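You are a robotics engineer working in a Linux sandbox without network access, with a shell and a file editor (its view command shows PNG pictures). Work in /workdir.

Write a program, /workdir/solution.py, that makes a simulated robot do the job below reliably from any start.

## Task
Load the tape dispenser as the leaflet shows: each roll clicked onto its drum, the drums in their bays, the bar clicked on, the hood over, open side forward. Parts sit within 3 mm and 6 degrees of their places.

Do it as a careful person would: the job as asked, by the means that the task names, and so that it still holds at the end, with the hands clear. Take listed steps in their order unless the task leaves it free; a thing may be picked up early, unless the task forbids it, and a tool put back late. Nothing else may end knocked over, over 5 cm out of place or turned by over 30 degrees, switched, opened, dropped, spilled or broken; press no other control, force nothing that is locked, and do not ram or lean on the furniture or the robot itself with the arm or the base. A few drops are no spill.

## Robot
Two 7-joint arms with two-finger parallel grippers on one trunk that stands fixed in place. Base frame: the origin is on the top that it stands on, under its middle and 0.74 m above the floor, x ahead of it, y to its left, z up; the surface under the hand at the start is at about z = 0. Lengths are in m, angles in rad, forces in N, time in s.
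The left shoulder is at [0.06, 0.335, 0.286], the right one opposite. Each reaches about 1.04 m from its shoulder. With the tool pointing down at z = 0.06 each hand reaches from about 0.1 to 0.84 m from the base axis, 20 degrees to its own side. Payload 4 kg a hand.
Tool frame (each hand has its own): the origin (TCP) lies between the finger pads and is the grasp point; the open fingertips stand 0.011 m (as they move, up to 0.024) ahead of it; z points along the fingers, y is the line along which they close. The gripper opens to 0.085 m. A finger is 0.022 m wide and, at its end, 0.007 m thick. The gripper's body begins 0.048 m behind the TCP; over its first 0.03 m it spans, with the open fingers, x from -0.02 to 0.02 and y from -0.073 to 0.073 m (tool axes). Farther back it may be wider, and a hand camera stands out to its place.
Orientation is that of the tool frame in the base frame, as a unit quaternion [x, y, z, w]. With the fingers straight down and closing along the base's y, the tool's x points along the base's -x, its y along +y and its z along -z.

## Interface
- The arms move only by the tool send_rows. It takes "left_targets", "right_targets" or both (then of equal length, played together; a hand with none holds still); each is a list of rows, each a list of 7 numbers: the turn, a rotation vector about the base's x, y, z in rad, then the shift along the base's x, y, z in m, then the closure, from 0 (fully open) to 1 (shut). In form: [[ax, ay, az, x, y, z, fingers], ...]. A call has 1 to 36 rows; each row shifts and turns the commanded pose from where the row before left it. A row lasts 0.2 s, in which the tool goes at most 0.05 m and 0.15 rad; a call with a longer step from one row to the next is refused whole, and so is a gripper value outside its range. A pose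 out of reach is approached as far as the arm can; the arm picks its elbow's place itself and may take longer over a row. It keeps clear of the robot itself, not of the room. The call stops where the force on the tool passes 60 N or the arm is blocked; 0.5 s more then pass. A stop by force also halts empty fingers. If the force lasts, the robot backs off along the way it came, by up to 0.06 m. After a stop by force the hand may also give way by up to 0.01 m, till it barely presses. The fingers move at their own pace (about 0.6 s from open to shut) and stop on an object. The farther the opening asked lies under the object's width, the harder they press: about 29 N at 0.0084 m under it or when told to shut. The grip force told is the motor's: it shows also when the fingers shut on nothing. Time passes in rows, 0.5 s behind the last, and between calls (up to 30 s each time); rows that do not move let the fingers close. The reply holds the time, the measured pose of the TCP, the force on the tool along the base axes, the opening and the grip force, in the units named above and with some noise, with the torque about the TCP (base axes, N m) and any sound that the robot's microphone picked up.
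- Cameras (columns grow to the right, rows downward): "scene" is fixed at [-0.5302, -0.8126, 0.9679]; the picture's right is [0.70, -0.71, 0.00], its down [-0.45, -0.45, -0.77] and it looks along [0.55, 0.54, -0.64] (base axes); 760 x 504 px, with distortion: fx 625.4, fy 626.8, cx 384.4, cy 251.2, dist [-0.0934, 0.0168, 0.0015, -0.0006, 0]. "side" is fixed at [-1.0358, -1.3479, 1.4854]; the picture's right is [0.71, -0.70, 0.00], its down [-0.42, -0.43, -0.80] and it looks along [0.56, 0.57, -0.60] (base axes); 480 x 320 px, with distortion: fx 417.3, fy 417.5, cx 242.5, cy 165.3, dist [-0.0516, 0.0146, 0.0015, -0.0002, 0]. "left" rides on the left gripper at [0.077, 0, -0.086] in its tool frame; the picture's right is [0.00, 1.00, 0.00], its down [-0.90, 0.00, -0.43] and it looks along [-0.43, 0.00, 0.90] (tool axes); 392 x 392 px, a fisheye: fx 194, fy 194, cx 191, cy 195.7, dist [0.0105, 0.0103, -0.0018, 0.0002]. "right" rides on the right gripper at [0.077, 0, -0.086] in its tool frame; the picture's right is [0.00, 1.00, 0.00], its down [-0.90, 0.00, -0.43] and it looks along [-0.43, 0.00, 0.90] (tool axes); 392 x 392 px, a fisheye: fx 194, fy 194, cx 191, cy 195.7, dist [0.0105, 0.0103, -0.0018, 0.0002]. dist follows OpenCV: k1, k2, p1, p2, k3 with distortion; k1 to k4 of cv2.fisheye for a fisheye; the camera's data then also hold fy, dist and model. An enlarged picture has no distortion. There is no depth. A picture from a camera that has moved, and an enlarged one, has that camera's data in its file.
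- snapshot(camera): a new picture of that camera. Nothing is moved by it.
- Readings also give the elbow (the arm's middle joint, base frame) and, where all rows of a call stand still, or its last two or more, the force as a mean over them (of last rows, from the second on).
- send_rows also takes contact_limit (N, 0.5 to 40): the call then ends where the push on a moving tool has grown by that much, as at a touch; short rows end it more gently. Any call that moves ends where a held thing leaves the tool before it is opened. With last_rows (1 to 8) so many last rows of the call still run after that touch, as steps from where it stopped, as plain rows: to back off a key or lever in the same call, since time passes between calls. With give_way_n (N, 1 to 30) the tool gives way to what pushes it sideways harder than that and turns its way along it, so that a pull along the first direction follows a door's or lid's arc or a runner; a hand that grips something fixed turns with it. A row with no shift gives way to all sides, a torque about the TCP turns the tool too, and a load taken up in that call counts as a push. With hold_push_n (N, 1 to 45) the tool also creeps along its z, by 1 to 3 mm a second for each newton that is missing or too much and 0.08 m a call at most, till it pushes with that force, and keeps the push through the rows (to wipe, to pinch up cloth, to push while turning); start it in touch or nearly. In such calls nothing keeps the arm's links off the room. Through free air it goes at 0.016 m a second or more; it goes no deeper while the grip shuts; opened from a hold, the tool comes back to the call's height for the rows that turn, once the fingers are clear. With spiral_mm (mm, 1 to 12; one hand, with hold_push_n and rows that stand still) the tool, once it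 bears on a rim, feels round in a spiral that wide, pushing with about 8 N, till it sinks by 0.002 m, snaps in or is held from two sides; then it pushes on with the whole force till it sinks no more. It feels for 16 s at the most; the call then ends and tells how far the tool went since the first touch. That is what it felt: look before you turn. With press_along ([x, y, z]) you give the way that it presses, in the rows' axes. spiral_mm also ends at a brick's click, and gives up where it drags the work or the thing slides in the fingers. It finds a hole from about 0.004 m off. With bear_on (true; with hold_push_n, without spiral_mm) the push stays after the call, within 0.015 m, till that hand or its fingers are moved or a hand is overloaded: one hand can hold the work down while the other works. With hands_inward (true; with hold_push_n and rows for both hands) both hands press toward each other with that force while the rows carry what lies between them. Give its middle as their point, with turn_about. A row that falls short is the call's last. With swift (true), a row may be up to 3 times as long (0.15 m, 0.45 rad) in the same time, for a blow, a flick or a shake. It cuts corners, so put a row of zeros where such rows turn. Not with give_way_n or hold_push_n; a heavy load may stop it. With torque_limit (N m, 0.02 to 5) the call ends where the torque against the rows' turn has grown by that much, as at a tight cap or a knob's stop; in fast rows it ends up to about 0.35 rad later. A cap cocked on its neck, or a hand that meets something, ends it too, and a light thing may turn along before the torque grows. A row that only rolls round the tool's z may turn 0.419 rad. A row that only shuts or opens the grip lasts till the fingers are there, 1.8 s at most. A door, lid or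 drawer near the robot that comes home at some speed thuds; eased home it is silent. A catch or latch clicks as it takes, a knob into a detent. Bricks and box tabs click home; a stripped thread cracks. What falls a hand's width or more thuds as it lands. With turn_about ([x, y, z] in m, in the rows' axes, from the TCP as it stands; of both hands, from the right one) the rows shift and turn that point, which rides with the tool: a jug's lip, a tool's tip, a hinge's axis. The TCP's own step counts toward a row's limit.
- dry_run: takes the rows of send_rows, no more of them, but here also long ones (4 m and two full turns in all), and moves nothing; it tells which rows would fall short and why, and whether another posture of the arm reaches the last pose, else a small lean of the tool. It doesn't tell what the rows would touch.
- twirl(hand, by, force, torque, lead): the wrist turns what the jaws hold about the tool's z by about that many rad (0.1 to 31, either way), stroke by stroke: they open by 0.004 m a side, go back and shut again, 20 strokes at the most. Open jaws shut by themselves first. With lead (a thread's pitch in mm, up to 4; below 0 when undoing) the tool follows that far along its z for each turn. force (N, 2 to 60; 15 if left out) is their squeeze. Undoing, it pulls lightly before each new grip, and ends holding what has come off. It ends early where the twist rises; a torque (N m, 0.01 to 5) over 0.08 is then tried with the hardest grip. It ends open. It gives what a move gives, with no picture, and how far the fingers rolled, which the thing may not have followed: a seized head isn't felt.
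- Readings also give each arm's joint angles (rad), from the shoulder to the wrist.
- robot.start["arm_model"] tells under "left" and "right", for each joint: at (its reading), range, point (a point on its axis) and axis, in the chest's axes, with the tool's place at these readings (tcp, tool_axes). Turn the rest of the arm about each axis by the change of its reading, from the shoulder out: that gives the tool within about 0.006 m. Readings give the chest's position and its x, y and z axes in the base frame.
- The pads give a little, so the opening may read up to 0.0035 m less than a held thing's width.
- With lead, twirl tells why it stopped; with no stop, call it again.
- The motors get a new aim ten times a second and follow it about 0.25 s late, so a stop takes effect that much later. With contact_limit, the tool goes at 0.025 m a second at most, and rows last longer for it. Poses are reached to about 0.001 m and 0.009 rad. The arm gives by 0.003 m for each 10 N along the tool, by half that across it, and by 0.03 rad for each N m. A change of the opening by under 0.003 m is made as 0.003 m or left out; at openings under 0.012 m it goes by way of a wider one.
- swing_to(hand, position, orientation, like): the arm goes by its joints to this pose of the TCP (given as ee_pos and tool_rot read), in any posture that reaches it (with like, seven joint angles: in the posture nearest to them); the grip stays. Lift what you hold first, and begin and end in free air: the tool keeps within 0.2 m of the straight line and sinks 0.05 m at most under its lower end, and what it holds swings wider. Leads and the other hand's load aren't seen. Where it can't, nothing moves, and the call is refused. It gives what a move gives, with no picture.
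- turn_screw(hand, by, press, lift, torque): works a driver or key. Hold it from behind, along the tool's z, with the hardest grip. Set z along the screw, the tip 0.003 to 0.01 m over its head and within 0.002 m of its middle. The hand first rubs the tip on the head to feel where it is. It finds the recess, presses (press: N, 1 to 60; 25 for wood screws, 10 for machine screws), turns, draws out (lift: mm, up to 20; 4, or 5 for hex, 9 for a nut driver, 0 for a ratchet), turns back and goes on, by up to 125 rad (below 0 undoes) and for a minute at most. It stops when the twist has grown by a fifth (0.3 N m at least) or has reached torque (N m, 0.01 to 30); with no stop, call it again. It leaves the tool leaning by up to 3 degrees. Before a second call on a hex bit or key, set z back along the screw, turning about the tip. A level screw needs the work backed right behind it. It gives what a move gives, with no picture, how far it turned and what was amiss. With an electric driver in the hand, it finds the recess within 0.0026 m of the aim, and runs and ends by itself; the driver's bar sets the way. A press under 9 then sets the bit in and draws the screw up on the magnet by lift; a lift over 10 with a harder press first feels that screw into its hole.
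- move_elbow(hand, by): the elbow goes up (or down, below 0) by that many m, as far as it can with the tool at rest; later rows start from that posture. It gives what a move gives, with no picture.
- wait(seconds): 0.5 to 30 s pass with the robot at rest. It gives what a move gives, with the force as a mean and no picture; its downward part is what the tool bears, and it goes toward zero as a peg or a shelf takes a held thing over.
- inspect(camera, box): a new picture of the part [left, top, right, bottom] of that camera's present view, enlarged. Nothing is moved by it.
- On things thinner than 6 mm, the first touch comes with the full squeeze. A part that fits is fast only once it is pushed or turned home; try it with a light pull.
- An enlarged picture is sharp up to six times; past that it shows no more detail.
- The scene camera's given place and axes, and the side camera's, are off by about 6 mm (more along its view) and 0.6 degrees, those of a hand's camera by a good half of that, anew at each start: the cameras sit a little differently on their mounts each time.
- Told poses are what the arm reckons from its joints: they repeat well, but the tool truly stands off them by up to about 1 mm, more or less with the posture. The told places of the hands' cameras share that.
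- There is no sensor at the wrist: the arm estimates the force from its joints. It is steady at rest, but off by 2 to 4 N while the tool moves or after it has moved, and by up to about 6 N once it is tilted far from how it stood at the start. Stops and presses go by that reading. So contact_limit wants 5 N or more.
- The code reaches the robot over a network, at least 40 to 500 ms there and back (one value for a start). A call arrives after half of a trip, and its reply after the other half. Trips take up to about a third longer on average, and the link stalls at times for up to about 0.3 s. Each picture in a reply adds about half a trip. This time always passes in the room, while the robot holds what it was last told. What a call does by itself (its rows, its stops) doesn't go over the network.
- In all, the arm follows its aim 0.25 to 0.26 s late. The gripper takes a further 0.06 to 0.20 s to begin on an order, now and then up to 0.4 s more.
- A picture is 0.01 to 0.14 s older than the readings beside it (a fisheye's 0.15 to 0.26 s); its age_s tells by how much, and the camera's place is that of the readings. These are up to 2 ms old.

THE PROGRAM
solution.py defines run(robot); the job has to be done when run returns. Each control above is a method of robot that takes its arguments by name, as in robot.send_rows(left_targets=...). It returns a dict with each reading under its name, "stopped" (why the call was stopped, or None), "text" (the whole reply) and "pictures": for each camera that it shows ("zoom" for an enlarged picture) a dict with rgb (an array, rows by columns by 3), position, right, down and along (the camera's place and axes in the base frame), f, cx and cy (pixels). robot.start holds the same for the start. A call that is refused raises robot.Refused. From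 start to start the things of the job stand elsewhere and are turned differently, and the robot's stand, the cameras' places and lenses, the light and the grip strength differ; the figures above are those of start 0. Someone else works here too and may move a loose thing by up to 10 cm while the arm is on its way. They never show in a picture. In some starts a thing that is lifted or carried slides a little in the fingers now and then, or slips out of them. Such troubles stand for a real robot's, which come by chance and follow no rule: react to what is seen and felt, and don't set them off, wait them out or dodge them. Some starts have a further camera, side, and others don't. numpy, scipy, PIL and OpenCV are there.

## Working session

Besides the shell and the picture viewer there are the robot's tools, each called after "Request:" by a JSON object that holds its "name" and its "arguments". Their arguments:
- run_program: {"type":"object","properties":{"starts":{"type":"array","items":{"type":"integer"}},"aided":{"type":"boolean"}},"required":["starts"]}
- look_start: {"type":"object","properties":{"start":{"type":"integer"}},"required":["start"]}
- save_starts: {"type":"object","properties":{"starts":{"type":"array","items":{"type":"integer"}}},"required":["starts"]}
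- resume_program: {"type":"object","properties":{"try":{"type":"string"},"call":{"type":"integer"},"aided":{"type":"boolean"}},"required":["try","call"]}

Start 0 reads:
clock: 0.0
left_ee_pos: [0.4376, 0.1428, 0.2706]
left_tool_rot: [-0.001, 1.0, 0.001, 0.0]
left_ft_force: [0.0, 0.0, 0.0]
left_moment: [0.0, 0.0, 0.0]
left_gripper_width: 0.0851
left_finger_force: 0.2
left_joint angles: [0.063, 0.358, -0.552, 1.6, 0.195, 1.239, 2.492]
left_elbow: [0.2041, 0.3269, 0.6811]
right_ee_pos: [0.4587, -0.2921, 0.3337]
right_tool_rot: [0.0, 1.0, 0.0, 0.001]
right_ft_force: [0.0, 0.0, 0.0]
right_moment: [0.0, 0.0, 0.0]
right_gripper_width: 0.0851
right_finger_force: 0.0
right_joint angles: [-0.757, 0.572, -1.442, 1.499, 0.567, 1.56, 2.477]
right_elbow: [0.2139, -0.4909, 0.643]
chest position: [-0.0001, 0.0001, 0.2859]
chest axes: [[1.0, 0.0004, 0.0], [-0.0004, 1.0, 0.0], [0.0, 0.0, 1.0]]
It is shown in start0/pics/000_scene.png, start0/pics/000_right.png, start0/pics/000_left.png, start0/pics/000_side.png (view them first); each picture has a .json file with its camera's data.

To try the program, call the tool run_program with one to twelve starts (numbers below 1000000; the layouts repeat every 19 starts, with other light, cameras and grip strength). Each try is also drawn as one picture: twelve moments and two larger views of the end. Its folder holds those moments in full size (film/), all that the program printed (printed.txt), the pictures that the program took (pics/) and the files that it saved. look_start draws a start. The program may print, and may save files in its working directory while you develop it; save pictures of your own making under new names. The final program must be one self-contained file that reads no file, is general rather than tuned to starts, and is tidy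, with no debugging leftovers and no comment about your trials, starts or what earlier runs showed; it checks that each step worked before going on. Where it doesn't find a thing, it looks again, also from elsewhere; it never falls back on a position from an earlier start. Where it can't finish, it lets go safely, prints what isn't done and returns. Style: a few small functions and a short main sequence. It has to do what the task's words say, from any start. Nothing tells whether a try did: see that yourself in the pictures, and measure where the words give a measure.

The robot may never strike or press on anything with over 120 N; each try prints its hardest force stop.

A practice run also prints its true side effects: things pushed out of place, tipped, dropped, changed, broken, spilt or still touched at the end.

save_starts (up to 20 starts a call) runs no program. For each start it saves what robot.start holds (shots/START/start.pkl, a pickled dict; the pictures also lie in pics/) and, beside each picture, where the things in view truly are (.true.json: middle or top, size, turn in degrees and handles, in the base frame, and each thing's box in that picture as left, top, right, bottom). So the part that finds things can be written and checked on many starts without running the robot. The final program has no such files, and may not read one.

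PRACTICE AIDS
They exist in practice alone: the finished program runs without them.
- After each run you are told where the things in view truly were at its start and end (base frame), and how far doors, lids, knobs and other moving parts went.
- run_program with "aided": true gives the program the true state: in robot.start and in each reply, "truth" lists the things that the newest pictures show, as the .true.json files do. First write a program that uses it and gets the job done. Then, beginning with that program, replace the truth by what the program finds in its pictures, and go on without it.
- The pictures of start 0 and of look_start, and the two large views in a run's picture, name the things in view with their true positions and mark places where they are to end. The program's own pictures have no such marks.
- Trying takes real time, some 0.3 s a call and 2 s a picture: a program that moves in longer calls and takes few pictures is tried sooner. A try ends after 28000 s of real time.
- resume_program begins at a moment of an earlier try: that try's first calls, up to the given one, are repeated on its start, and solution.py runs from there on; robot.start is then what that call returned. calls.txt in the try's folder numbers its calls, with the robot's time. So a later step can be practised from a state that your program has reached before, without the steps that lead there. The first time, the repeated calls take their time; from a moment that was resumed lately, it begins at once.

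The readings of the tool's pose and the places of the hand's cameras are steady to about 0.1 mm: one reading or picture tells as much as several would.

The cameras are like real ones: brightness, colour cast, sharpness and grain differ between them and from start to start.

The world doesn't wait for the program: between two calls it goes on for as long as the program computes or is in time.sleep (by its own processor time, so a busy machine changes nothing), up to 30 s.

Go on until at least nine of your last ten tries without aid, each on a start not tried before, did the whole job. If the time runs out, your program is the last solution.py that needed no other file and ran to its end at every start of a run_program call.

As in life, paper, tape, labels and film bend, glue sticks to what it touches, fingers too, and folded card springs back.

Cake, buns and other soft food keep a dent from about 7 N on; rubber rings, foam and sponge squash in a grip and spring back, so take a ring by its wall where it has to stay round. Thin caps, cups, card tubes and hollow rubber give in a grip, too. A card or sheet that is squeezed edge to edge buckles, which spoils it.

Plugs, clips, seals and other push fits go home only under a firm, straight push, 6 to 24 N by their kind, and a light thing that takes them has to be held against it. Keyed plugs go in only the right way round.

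```bash
cd /workdir; ls -laR . | head -60; cat start0/pics/*.json; nproc; python3 -c "import cv2, scipy, numpy; print(cv2.__version__, scipy.__version__, numpy.__version__)"
```

```text
.:
total 16
drwxr-xr-x  4 agent agent 4096 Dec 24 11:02 .
drwxr-xr-x 22 root  root  4096 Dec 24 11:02 ..
drwxr-xr-x  2 agent agent 4096 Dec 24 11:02 pics
drwxr-xr-x  3 agent agent 4096 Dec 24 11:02 start0

./pics:
total 8
drwxr-xr-x 2 agent agent 4096 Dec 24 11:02 .
drwxr-xr-x 4 agent agent 4096 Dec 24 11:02 ..

./start0:
total 12
drwxr-xr-x 3 agent agent 4096 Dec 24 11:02 .
drwxr-xr-x 4 agent agent 4096 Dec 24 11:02 ..
drwxr-xr-x 2 agent agent 4096 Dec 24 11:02 pics

./start0/pics:
total 1116
drwxr-xr-x 2 agent agent   4096 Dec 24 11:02 .
drwxr-xr-x 3 agent agent   4096 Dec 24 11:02 ..
-rw-r--r-- 1 agent agent    271 Jan  1  1970 000_left.json
-rw-r--r-- 1 agent agent 223460 Jan  1  1970 000_left.png
-rw-r--r-- 1 agent agent    269 Jan  1  1970 000_right.json
-rw-r--r-- 1 agent agent 192096 Jan  1  1970 000_right.png
-rw-r--r-- 1 agent agent    277 Jan  1  1970 000_scene.json
-rw-r--r-- 1 agent agent 455946 Jan  1  1970 000_scene.png
-rw-r--r-- 1 agent agent    278 Jan  1  1970 000_side.json
-rw-r--r-- 1 agent agent 239040 Jan  1  1970 000_side.png
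{"position": [0.3603, 0.1431, 0.3571], "right": [-0.0028, 1.0, 0.0003], "down": [0.9025, 0.0025, 0.4305], "along": [0.4305, 0.0015, -0.9025], "f": 194.0, "cx": 191.0, "cy": 195.7, "fy": 194.0, "dist": [0.0105, 0.0103, -0.0018, 0.0002], "model": "fisheye", "age_s": 0.221}{"position": [0.3816, -0.292, 0.4204], "right": [-0.0012, 1.0, 0.0002], "down": [0.9022, 0.001, 0.4312], "along": [0.4312, 0.0007, -0.9022], "f": 194.0, "cx": 191.0, "cy": 195.7, "fy": 194.0, "dist": [0.0105, 0.0103, -0.0018, 0.0002], "model": "fisheye", "age_s": 0.16}{"position": [-0.5302, -0.8126, 0.9679], "right": [0.7032, -0.7109, 0.0], "down": [-0.4519, -0.447, -0.772], "along": [0.5488, 0.5429, -0.6356], "f": 625.4, "cx": 384.4, "cy": 251.2, "fy": 626.8, "dist": [-0.0934, 0.0168, 0.0015, -0.0006, 0], "model": "radial", "age_s": 0.106}{"position": [-1.0358, -1.3479, 1.4854], "right": [0.7126, -0.7016, 0.0], "down": [-0.4245, -0.4312, -0.7962], "along": [0.5586, 0.5674, -0.605], "f": 417.3, "cx": 242.5, "cy": 165.3, "fy": 417.5, "dist": [-0.0516, 0.0146, 0.0015, -0.0002, 0], "model": "radial", "age_s": 0.094}2
4.12.0 1.16.1 2.3.5
```

View /workdir/start0/pics/000_scene.png

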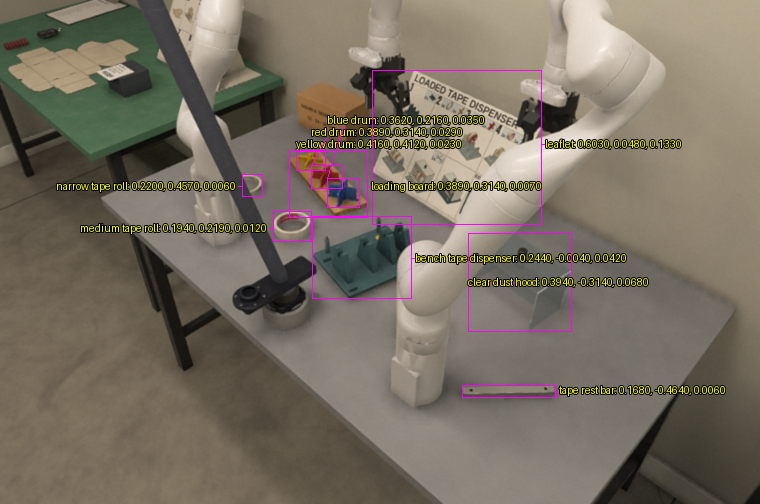

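View /workdir/start0/pics/000_right.png

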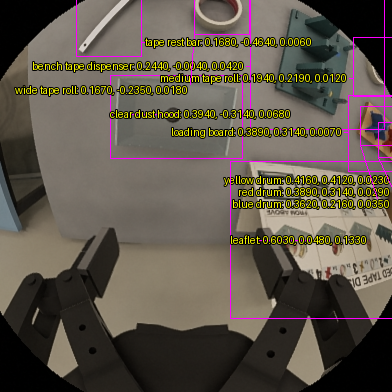

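View /workdir/start0/pics/000_left.png

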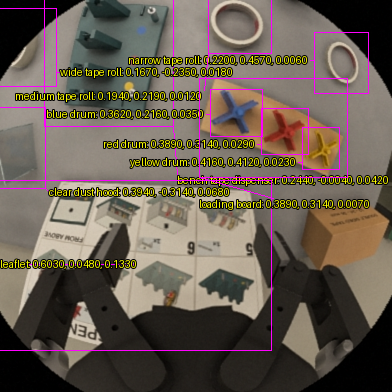

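View /workdir/start0/pics/000_side.png

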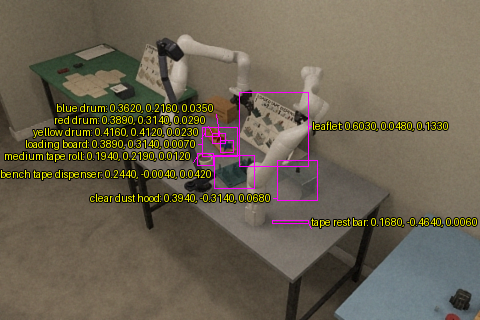

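Request:
{"name": "save_starts", "arguments": {"starts": [0,1,2,3,4,5,6,7,8,9,10,11,12,13,14,15,16,17,18]}}

```text
shots/0: start.pkl, pics/000_scene.true.json, pics/000_right.true.json, pics/000_left.true.json, pics/000_side.true.json
shots/1: start.pkl, pics/000_scene.true.json, pics/000_right.true.json, pics/000_left.true.json, pics/000_side.true.json
shots/2: start.pkl, pics/000_scene.true.json, pics/000_right.true.json, pics/000_left.true.json, pics/000_side.true.json
shots/3: start.pkl, pics/000_scene.true.json, pics/000_right.true.json, pics/000_left.true.json, pics/000_side.true.json
shots/4: start.pkl, pics/000_scene.true.json, pics/000_right.true.json, pics/000_left.true.json, pics/000_side.true.json
shots/5: start.pkl, pics/000_scene.true.json, pics/000_right.true.json, pics/000_left.true.json, pics/000_side.true.json
shots/6: start.pkl, pics/000_scene.true.json, pics/000_right.true.json, pics/000_left.true.json, pics/000_side.true.json
shots/7: start.pkl, pics/000_scene.true.json, pics/000_right.true.json, pics/000_left.true.json, pics/000_side.true.json
shots/8: start.pkl, pics/000_scene.true.json, pics/000_right.true.json, pics/000_left.true.json, pics/000_side.true.json
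shots/9: start.pkl, pics/000_scene.true.json, pics/000_right.true.json, pics/000_left.true.json, pics/000_side.true.json
shots/10: start.pkl, pics/000_scene.true.json, pics/000_right.true.json, pics/000_left.true.json, pics/000_side.true.json
shots/11: start.pkl, pics/000_scene.true.json, pics/000_right.true.json, pics/000_left.true.json, pics/000_side.true.json
shots/12: start.pkl, pics/000_scene.true.json, pics/000_right.true.json, pics/000_left.true.json, pics/000_side.true.json
shots/13: start.pkl, pics/000_scene.true.json, pics/000_right.true.json, pics/000_left.true.json, pics/000_side.true.json
shots/14: start.pkl, pics/000_scene.true.json, pics/000_right.true.json, pics/000_left.true.json, pics/000_side.true.json
shots/15: start.pkl, pics/000_scene.true.json, pics/000_right.true.json, pics/000_left.true.json, pics/000_side.true.json
shots/16: start.pkl, pics/000_scene.true.json, pics/000_right.true.json, pics/000_left.true.json, pics/000_side.true.json
shots/17: start.pkl, pics/000_scene.true.json, pics/000_right.true.json, pics/000_left.true.json, pics/000_side.true.json
shots/18: start.pkl, pics/000_scene.true.json, pics/000_right.true.json, pics/000_left.true.json, pics/000_side.true.json
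```

```bash
cd /workdir; ls shots/0/pics; cat shots/0/pics/000_right.true.json; echo; python3 -c "
import pickle
d=pickle.load(open('shots/0/start.pkl','rb'))
for k,v in d.items():
    if k=='pictures':
        for c,p in v.items(): print(c,{a:(b.shape if a=='rgb' else b) for a,b in p.items()})
    else: print(k,v)
"
```

```text
000_left.json
000_left.png
000_left.true.json
000_right.json
000_right.png
000_right.true.json
000_scene.json
000_scene.png
000_scene.true.json
000_side.json
000_side.png
000_side.true.json
{"time_s": 0.0, "things": [{"name": "bench tape dispenser", "centre": [0.244, -0.004, 0.042], "size": [0.21, 0.172, 0.084], "yaw": 168.0, "tilt": 0, "foot_top_z": [0.0, 0.084], "box": [250, -10, 384, 129]}, {"name": "yellow drum", "centre": [0.416, 0.412, 0.023], "size": [0.068, 0.068, 0.038], "yaw": -105.0, "tilt": 0, "foot_top_z": [0.004, 0.042], "box": [393, 136, 412, 166]}, {"name": "red drum", "centre": [0.389, 0.314, 0.029], "size": [0.068, 0.068, 0.05], "yaw": -105.0, "tilt": 0, "foot_top_z": [0.004, 0.054], "box": [378, 122, 404, 157]}, {"name": "blue drum", "centre": [0.362, 0.216, 0.035], "size": [0.068, 0.068, 0.062], "yaw": -105.0, "tilt": 0, "foot_top_z": [0.004, 0.066], "box": [360, 106, 394, 145]}, {"name": "clear dust hood", "centre": [0.394, -0.314, 0.068], "size": [0.184, 0.11, 0.135], "yaw": -96.0, "tilt": 0, "foot_top_z": [0.0, 0.135], "box": [110, 75, 242, 158]}, {"name": "narrow tape roll", "centre": [0.22, 0.457, 0.006], "size": [0.091, 0.091, 0.012], "yaw": -78.0, "tilt": 0, "foot_top_z": [0.0, 0.012]}, {"name": "medium tape roll", "centre": [0.194, 0.219, 0.012], "size": [0.091, 0.091, 0.024], "yaw": 33.0, "tilt": 0, "foot_top_z": [0.0, 0.024], "box": [353, 37, 400, 96]}, {"name": "wide tape roll", "centre": [0.167, -0.235, 0.018], "size":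 [0.091, 0.091, 0.036], "yaw": -107.0, "tilt": 0, "foot_top_z": [0.0, 0.036], "box": [194, -13, 249, 34]}, {"name": "tape rest bar", "centre": [0.168, -0.464, 0.006], "size": [0.176, 0.016, 0.012], "yaw": -44.0, "tilt": 0, "foot_top_z": [0.0, 0.012], "box": [76, -12, 141, 56]}, {"name": "leaflet", "centre": [0.603, 0.048, 0.133], "size": [0.42, 0.193, 0.265], "yaw": -93.0, "tilt": 0, "foot_top_z": [0.0, 0.265], "box": [230, 161, 415, 318]}, {"name": "loading board", "centre": [0.389, 0.314, 0.007], "size": [0.3, 0.096, 0.014], "yaw": -105.0, "tilt": 0, "foot_top_z": [0.0, 0.014], "box": [348, 95, 414, 171]}]}
stopped None
text clock: 0.0
left_ee_pos: [0.4376, 0.1428, 0.2706]
left_tool_rot: [-0.001, 1.0, 0.001, 0.0]
left_ft_force: [0.0, 0.0, 0.0]
left_moment: [0.0, 0.0, 0.0]
left_gripper_width: 0.0851
left_finger_force: 0.2
left_joint angles: [0.063, 0.358, -0.552, 1.6, 0.195, 1.239, 2.492]
left_elbow: [0.2041, 0.3269, 0.6811]
right_ee_pos: [0.4587, -0.2921, 0.3337]
right_tool_rot: [0.0, 1.0, 0.0, 0.001]
right_ft_force: [0.0, 0.0, 0.0]
right_moment: [0.0, 0.0, 0.0]
right_gripper_width: 0.0851
right_finger_force: 0.0
right_joint angles: [-0.757, 0.572, -1.442, 1.499, 0.567, 1.56, 2.477]
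right_elbow: [0.2139, -0.4909, 0.643]
chest position: [-0.0001, 0.0001, 0.2859]
chest axes: [[1.0, 0.0004, 0.0], [-0.0004, 1.0, 0.0], [0.0, 0.0, 1.0]]
clock 0.0
left_ee_pos [0.4376, 0.1428, 0.2706]
left_tool_rot [-0.001, 1.0, 0.001, 0.0]
left_ft_force [0.0, 0.0, 0.0]
left_moment [0.0, 0.0, 0.0]
left_gripper_width 0.0851
left_finger_force 0.2
left_joint angles [0.063, 0.358, -0.552, 1.6, 0.195, 1.239, 2.492]
left_elbow [0.2041, 0.3269, 0.6811]
right_ee_pos [0.4587, -0.2921, 0.3337]
right_tool_rot [0.0, 1.0, 0.0, 0.001]
right_ft_force [0.0, 0.0, 0.0]
right_moment [0.0, 0.0, 0.0]
right_gripper_width 0.0851
right_finger_force 0.0
right_joint angles [-0.757, 0.572, -1.442, 1.499, 0.567, 1.56, 2.477]
right_elbow [0.2139, -0.4909, 0.643]
chest position [-0.0001, 0.0001, 0.2859]
chest axes [[1.0, 0.0004, 0.0], [-0.0004, 1.0, 0.0], [0.0, 0.0, 1.0]]
scene {'position': array([-0.5302, -0.8126,  0.9679]), 'right': array([ 0.7032, -0.7109,  0.    ]), 'down': array([-0.4519, -0.447 , -0.772 ]), 'along': array([ 0.5488,  0.5429, -0.6356]), 'f': 625.4, 'cx': 384.4, 'cy': 251.2, 'fy': 626.8, 'dist': array([-0.0934,  0.0168,  0.0015, -0.0006,  0.    ]), 'model': 'radial', 'age_s': 0.106, 'rgb': (504, 760, 3)}
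right {'position': array([ 0.3816, -0.292 ,  0.4204]), 'right': array([-1.2e-03,  1.0e+00,  2.0e-04]), 'down': array([0.9022, 0.001 , 0.4312]), 'along': array([ 4.312e-01,  7.000e-04, -9.022e-01]), 'f': 194.0, 'cx': 191.0, 'cy': 195.7, 'fy': 194.0, 'dist': array([ 0.0105,  0.0103, -0.0018,  0.0002]), 'model': 'fisheye', 'age_s': 0.16, 'rgb': (392, 392, 3)}
left {'position': array([0.3603, 0.1431, 0.3571]), 'right': array([-2.8e-03,  1.0e+00,  3.0e-04]), 'down': array([0.9025, 0.0025, 0.4305]), 'along': array([ 0.4305,  0.0015, -0.9025]), 'f': 194.0, 'cx': 191.0, 'cy': 195.7, 'fy': 194.0, 'dist': array([ 0.0105,  0.0103, -0.0018,  0.0002]), 'model': 'fisheye', 'age_s': 0.221, 'rgb': (392, 392, 3)}
side {'position': array([-1.0358, -1.3479,  1.4854]), 'right': array([ 0.7126, -0.7016,  0.    ]), 'down': array([-0.4245, -0.4312, -0.7962]), 'along': array([ 0.5586,  0.5674, -0.605 ]), 'f': 417.3, 'cx': 242.5, 'cy': 165.3, 'fy': 417.5, 'dist': array([-0.0516,  0.0146,  0.0015, -0.0002,  0.    ]), 'model': 'radial', 'age_s': 0.094, 'rgb': (320, 480, 3)}
arm_model {'left': {'at': [0.06213, 0.35744, -0.55083, 1.59977, 0.19635, 1.23988, 2.49163], 'range': [[-3.05433, 3.05433], [-2.19911, 2.19911], [-3.05433, 3.05433], [0.03491, 2.53073], [-3.05433, 3.05433], [-2.04204, 2.04204], [-3.05433, 3.05433]], 'point': [[0.06, 0.33, -0.1283], [0.0603, 0.3354, 0.0], [0.1342, 0.3372, 0.1971], [0.2042, 0.3274, 0.3954], [0.3579, 0.2031, 0.3288], [0.4376, 0.1425, 0.2943], [0.4376, 0.1426, 0.1269]], 'axis': [[0.0, 0.0, -1.0], [0.062, 0.9981, 0.0], [0.3492, -0.0217, 0.9368], [0.5422, 0.82, -0.1831], [0.7538, -0.571, -0.3252], [0.6042, 0.7968, 0.0014], [0.0006, 0.0013, -1.0]], 'slides': [False, False, False, False, False, False, False], 'tcp': [0.4377, 0.1428, -0.0152], 'tool_axes': [[-1.0, -0.0012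, -0.0006], [-0.0012, 1.0, 0.0013], [0.0006, 0.0013, -1.0]]}, 'right': {'at': [-0.75817, 0.57282, -1.44182, 1.49924, 0.56793, 1.5598, 2.47592], 'range': [[-3.05433, 3.05433], [-2.19911, 2.19911], [-3.05433, 3.05433], [0.03491, 2.53073], [-3.05433, 3.05433], [-2.04204, 2.04204], [-3.05433, 3.05433]], 'point': [[0.06, -0.33, -0.1283], [0.0563, -0.3339, 0.0], [0.1347, -0.4169, 0.1768], [0.2142, -0.4911, 0.3571], [0.3749, -0.3582, 0.3585], [0.4581, -0.2926, 0.3575], [0.4582, -0.2924, 0.1901]], 'axis': [[0.0, 0.0, 1.0], [0.6876, 0.7261, 0.0], [-0.3935, 0.3727, -0.8404], [-0.5167, 0.6664, 0.5375], [-0.7866, -0.6174, 0.0094], [-0.6174, 0.7866, -0.0004], [-0.0015, -0.0007, 1.0]], 'slides': [False, False, False, False, False, False, False], 'tcp': [0.4584, -0.2923, 0.048], 'tool_axes': [[-1.0, 0.0002, -0.0015], [0.0002, 1.0, 0.0007], [0.0015, 0.0007, -1.0]]}}
```

```bash
cd /workdir; mkdir -p view; python3 -c "
import pickle,numpy as np,cv2
ims=[]
for s in range(19):
    d=pickle.load(open(f'shots/{s}/start.pkl','rb'))
    im=d['pictures']['scene']['rgb'][:,:,::-1].copy()
    cv2.putText(im,str(s),(10,30),0,1,(0,255,255),2)
    print(s,im.shape,d['pictures']['scene']['position'],d['left_ee_pos'],d['right_ee_pos'],list(d['pictures']))
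    ims.append(cv2.resize(im,(760,504)))
ims+= [np.zeros_like(ims[0])]*5
for k in range(4):
    a=ims[k*6:k*6+6]
    cv2.imwrite(f'view/scenes{k}.png',np.vstack([np.hstack(a[0:2]),np.hstack(a[2:4]),np.hstack(a[4:6])]))
"
```

```text
0 (504, 760, 3) [-0.5302 -0.8126  0.9679] [0.4376, 0.1428, 0.2706] [0.4587, -0.2921, 0.3337] ['scene', 'right', 'left', 'side']
1 (504, 760, 3) [0.505  0.5772 0.7775] [0.4591, -0.0304, 0.3702] [0.4121, -0.6295, 0.2751] ['scene', 'right', 'left', 'side']
2 (504, 760, 3) [-0.6151  1.1981  1.4063] [0.4325, 0.4917, 0.3169] [0.3757, 0.0178, 0.3366] ['scene', 'right', 'left', 'side']
3 (504, 760, 3) [ 0.0841 -0.8313  0.8877] [0.4561, -0.057, 0.3691] [0.407, -0.477, 0.3078] ['scene', 'right', 'left', 'side']
4 (504, 760, 3) [-0.4984 -0.6435  1.5691] [0.4272, 0.1697, 0.2938] [0.4705, -0.2728, 0.2898] ['scene', 'right', 'left', 'side']
5 (504, 760, 3) [-0.3726  0.343   0.7195] [0.4593, -0.0042, 0.3645] [0.3625, -0.4638, 0.3574] ['scene', 'right', 'left', 'side']
6 (504, 760, 3) [-0.3998  0.4425  1.1964] [0.5356, -0.0926, 0.284] [0.392, -0.4762, 0.3143] ['scene', 'right', 'left', 'side']
7 (504, 760, 3) [1.2444 0.6826 1.1479] [0.4169, 0.194, 0.3303] [0.4411, -0.1287, 0.3134] ['scene', 'right', 'left', 'side']
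8 (504, 760, 3) [0.0288 0.3269 0.9201] [0.5429, -0.0214, 0.2996] [0.409, -0.6315, 0.315] ['scene', 'right', 'left', 'side']
9 (504, 760, 3) [-0.3666 -0.5058  0.6772] [0.4385, 0.3738, 0.3007] [0.5351, -0.0929, 0.2807] ['scene', 'right', 'left', 'side']
10 (504, 760, 3) [-0.661   1.0696  1.2986] [0.4714, 0.27, 0.2787] [0.4521, -0.0858, 0.3296] ['scene', 'right', 'left', 'side']
11 (504, 760, 3) [-0.0137  1.4712  0.8471] [0.4442, 0.6077, 0.3026] [0.3758, 0.021, 0.3583] ['scene', 'right', 'left', 'side']
12 (504, 760, 3) [0.1371 0.9665 0.6489] [0.4483, 0.4383, 0.3527] [0.374, -0.0392, 0.3038] ['scene', 'right', 'left', 'side']
13 (504, 760, 3) [0.3082 0.5903 0.9195] [0.459, 0.0274, 0.3699] [0.4546, -0.3777, 0.2823] ['scene', 'right', 'left', 'side']
14 (504, 760, 3) [-0.7109 -0.9034  0.8599] [0.3684, 0.0754, 0.3657] [0.5118, -0.3647, 0.2754] ['scene', 'right', 'left', 'side']
15 (504, 760, 3) [-1.0269 -0.09    1.3839] [0.3884, 0.4504, 0.3582] [0.3748, 0.0306, 0.3048] ['scene', 'right', 'left', 'side']
16 (504, 760, 3) [-0.5192  0.4137  1.0569] [0.4553, -0.0637, 0.3647] [0.431, -0.455, 0.3094] ['scene', 'right', 'left', 'side']
17 (504, 760, 3) [0.1316 0.9046 0.7395] [0.4549, 0.4312, 0.3548] [0.376, 0.0208, 0.3676] ['scene', 'right', 'left', 'side']
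18 (504, 760, 3) [0.9576 0.4632 0.9676] [0.4157, 0.1958, 0.3436] [0.4249, -0.1762, 0.3367] ['scene', 'right', 'left', 'side']
```

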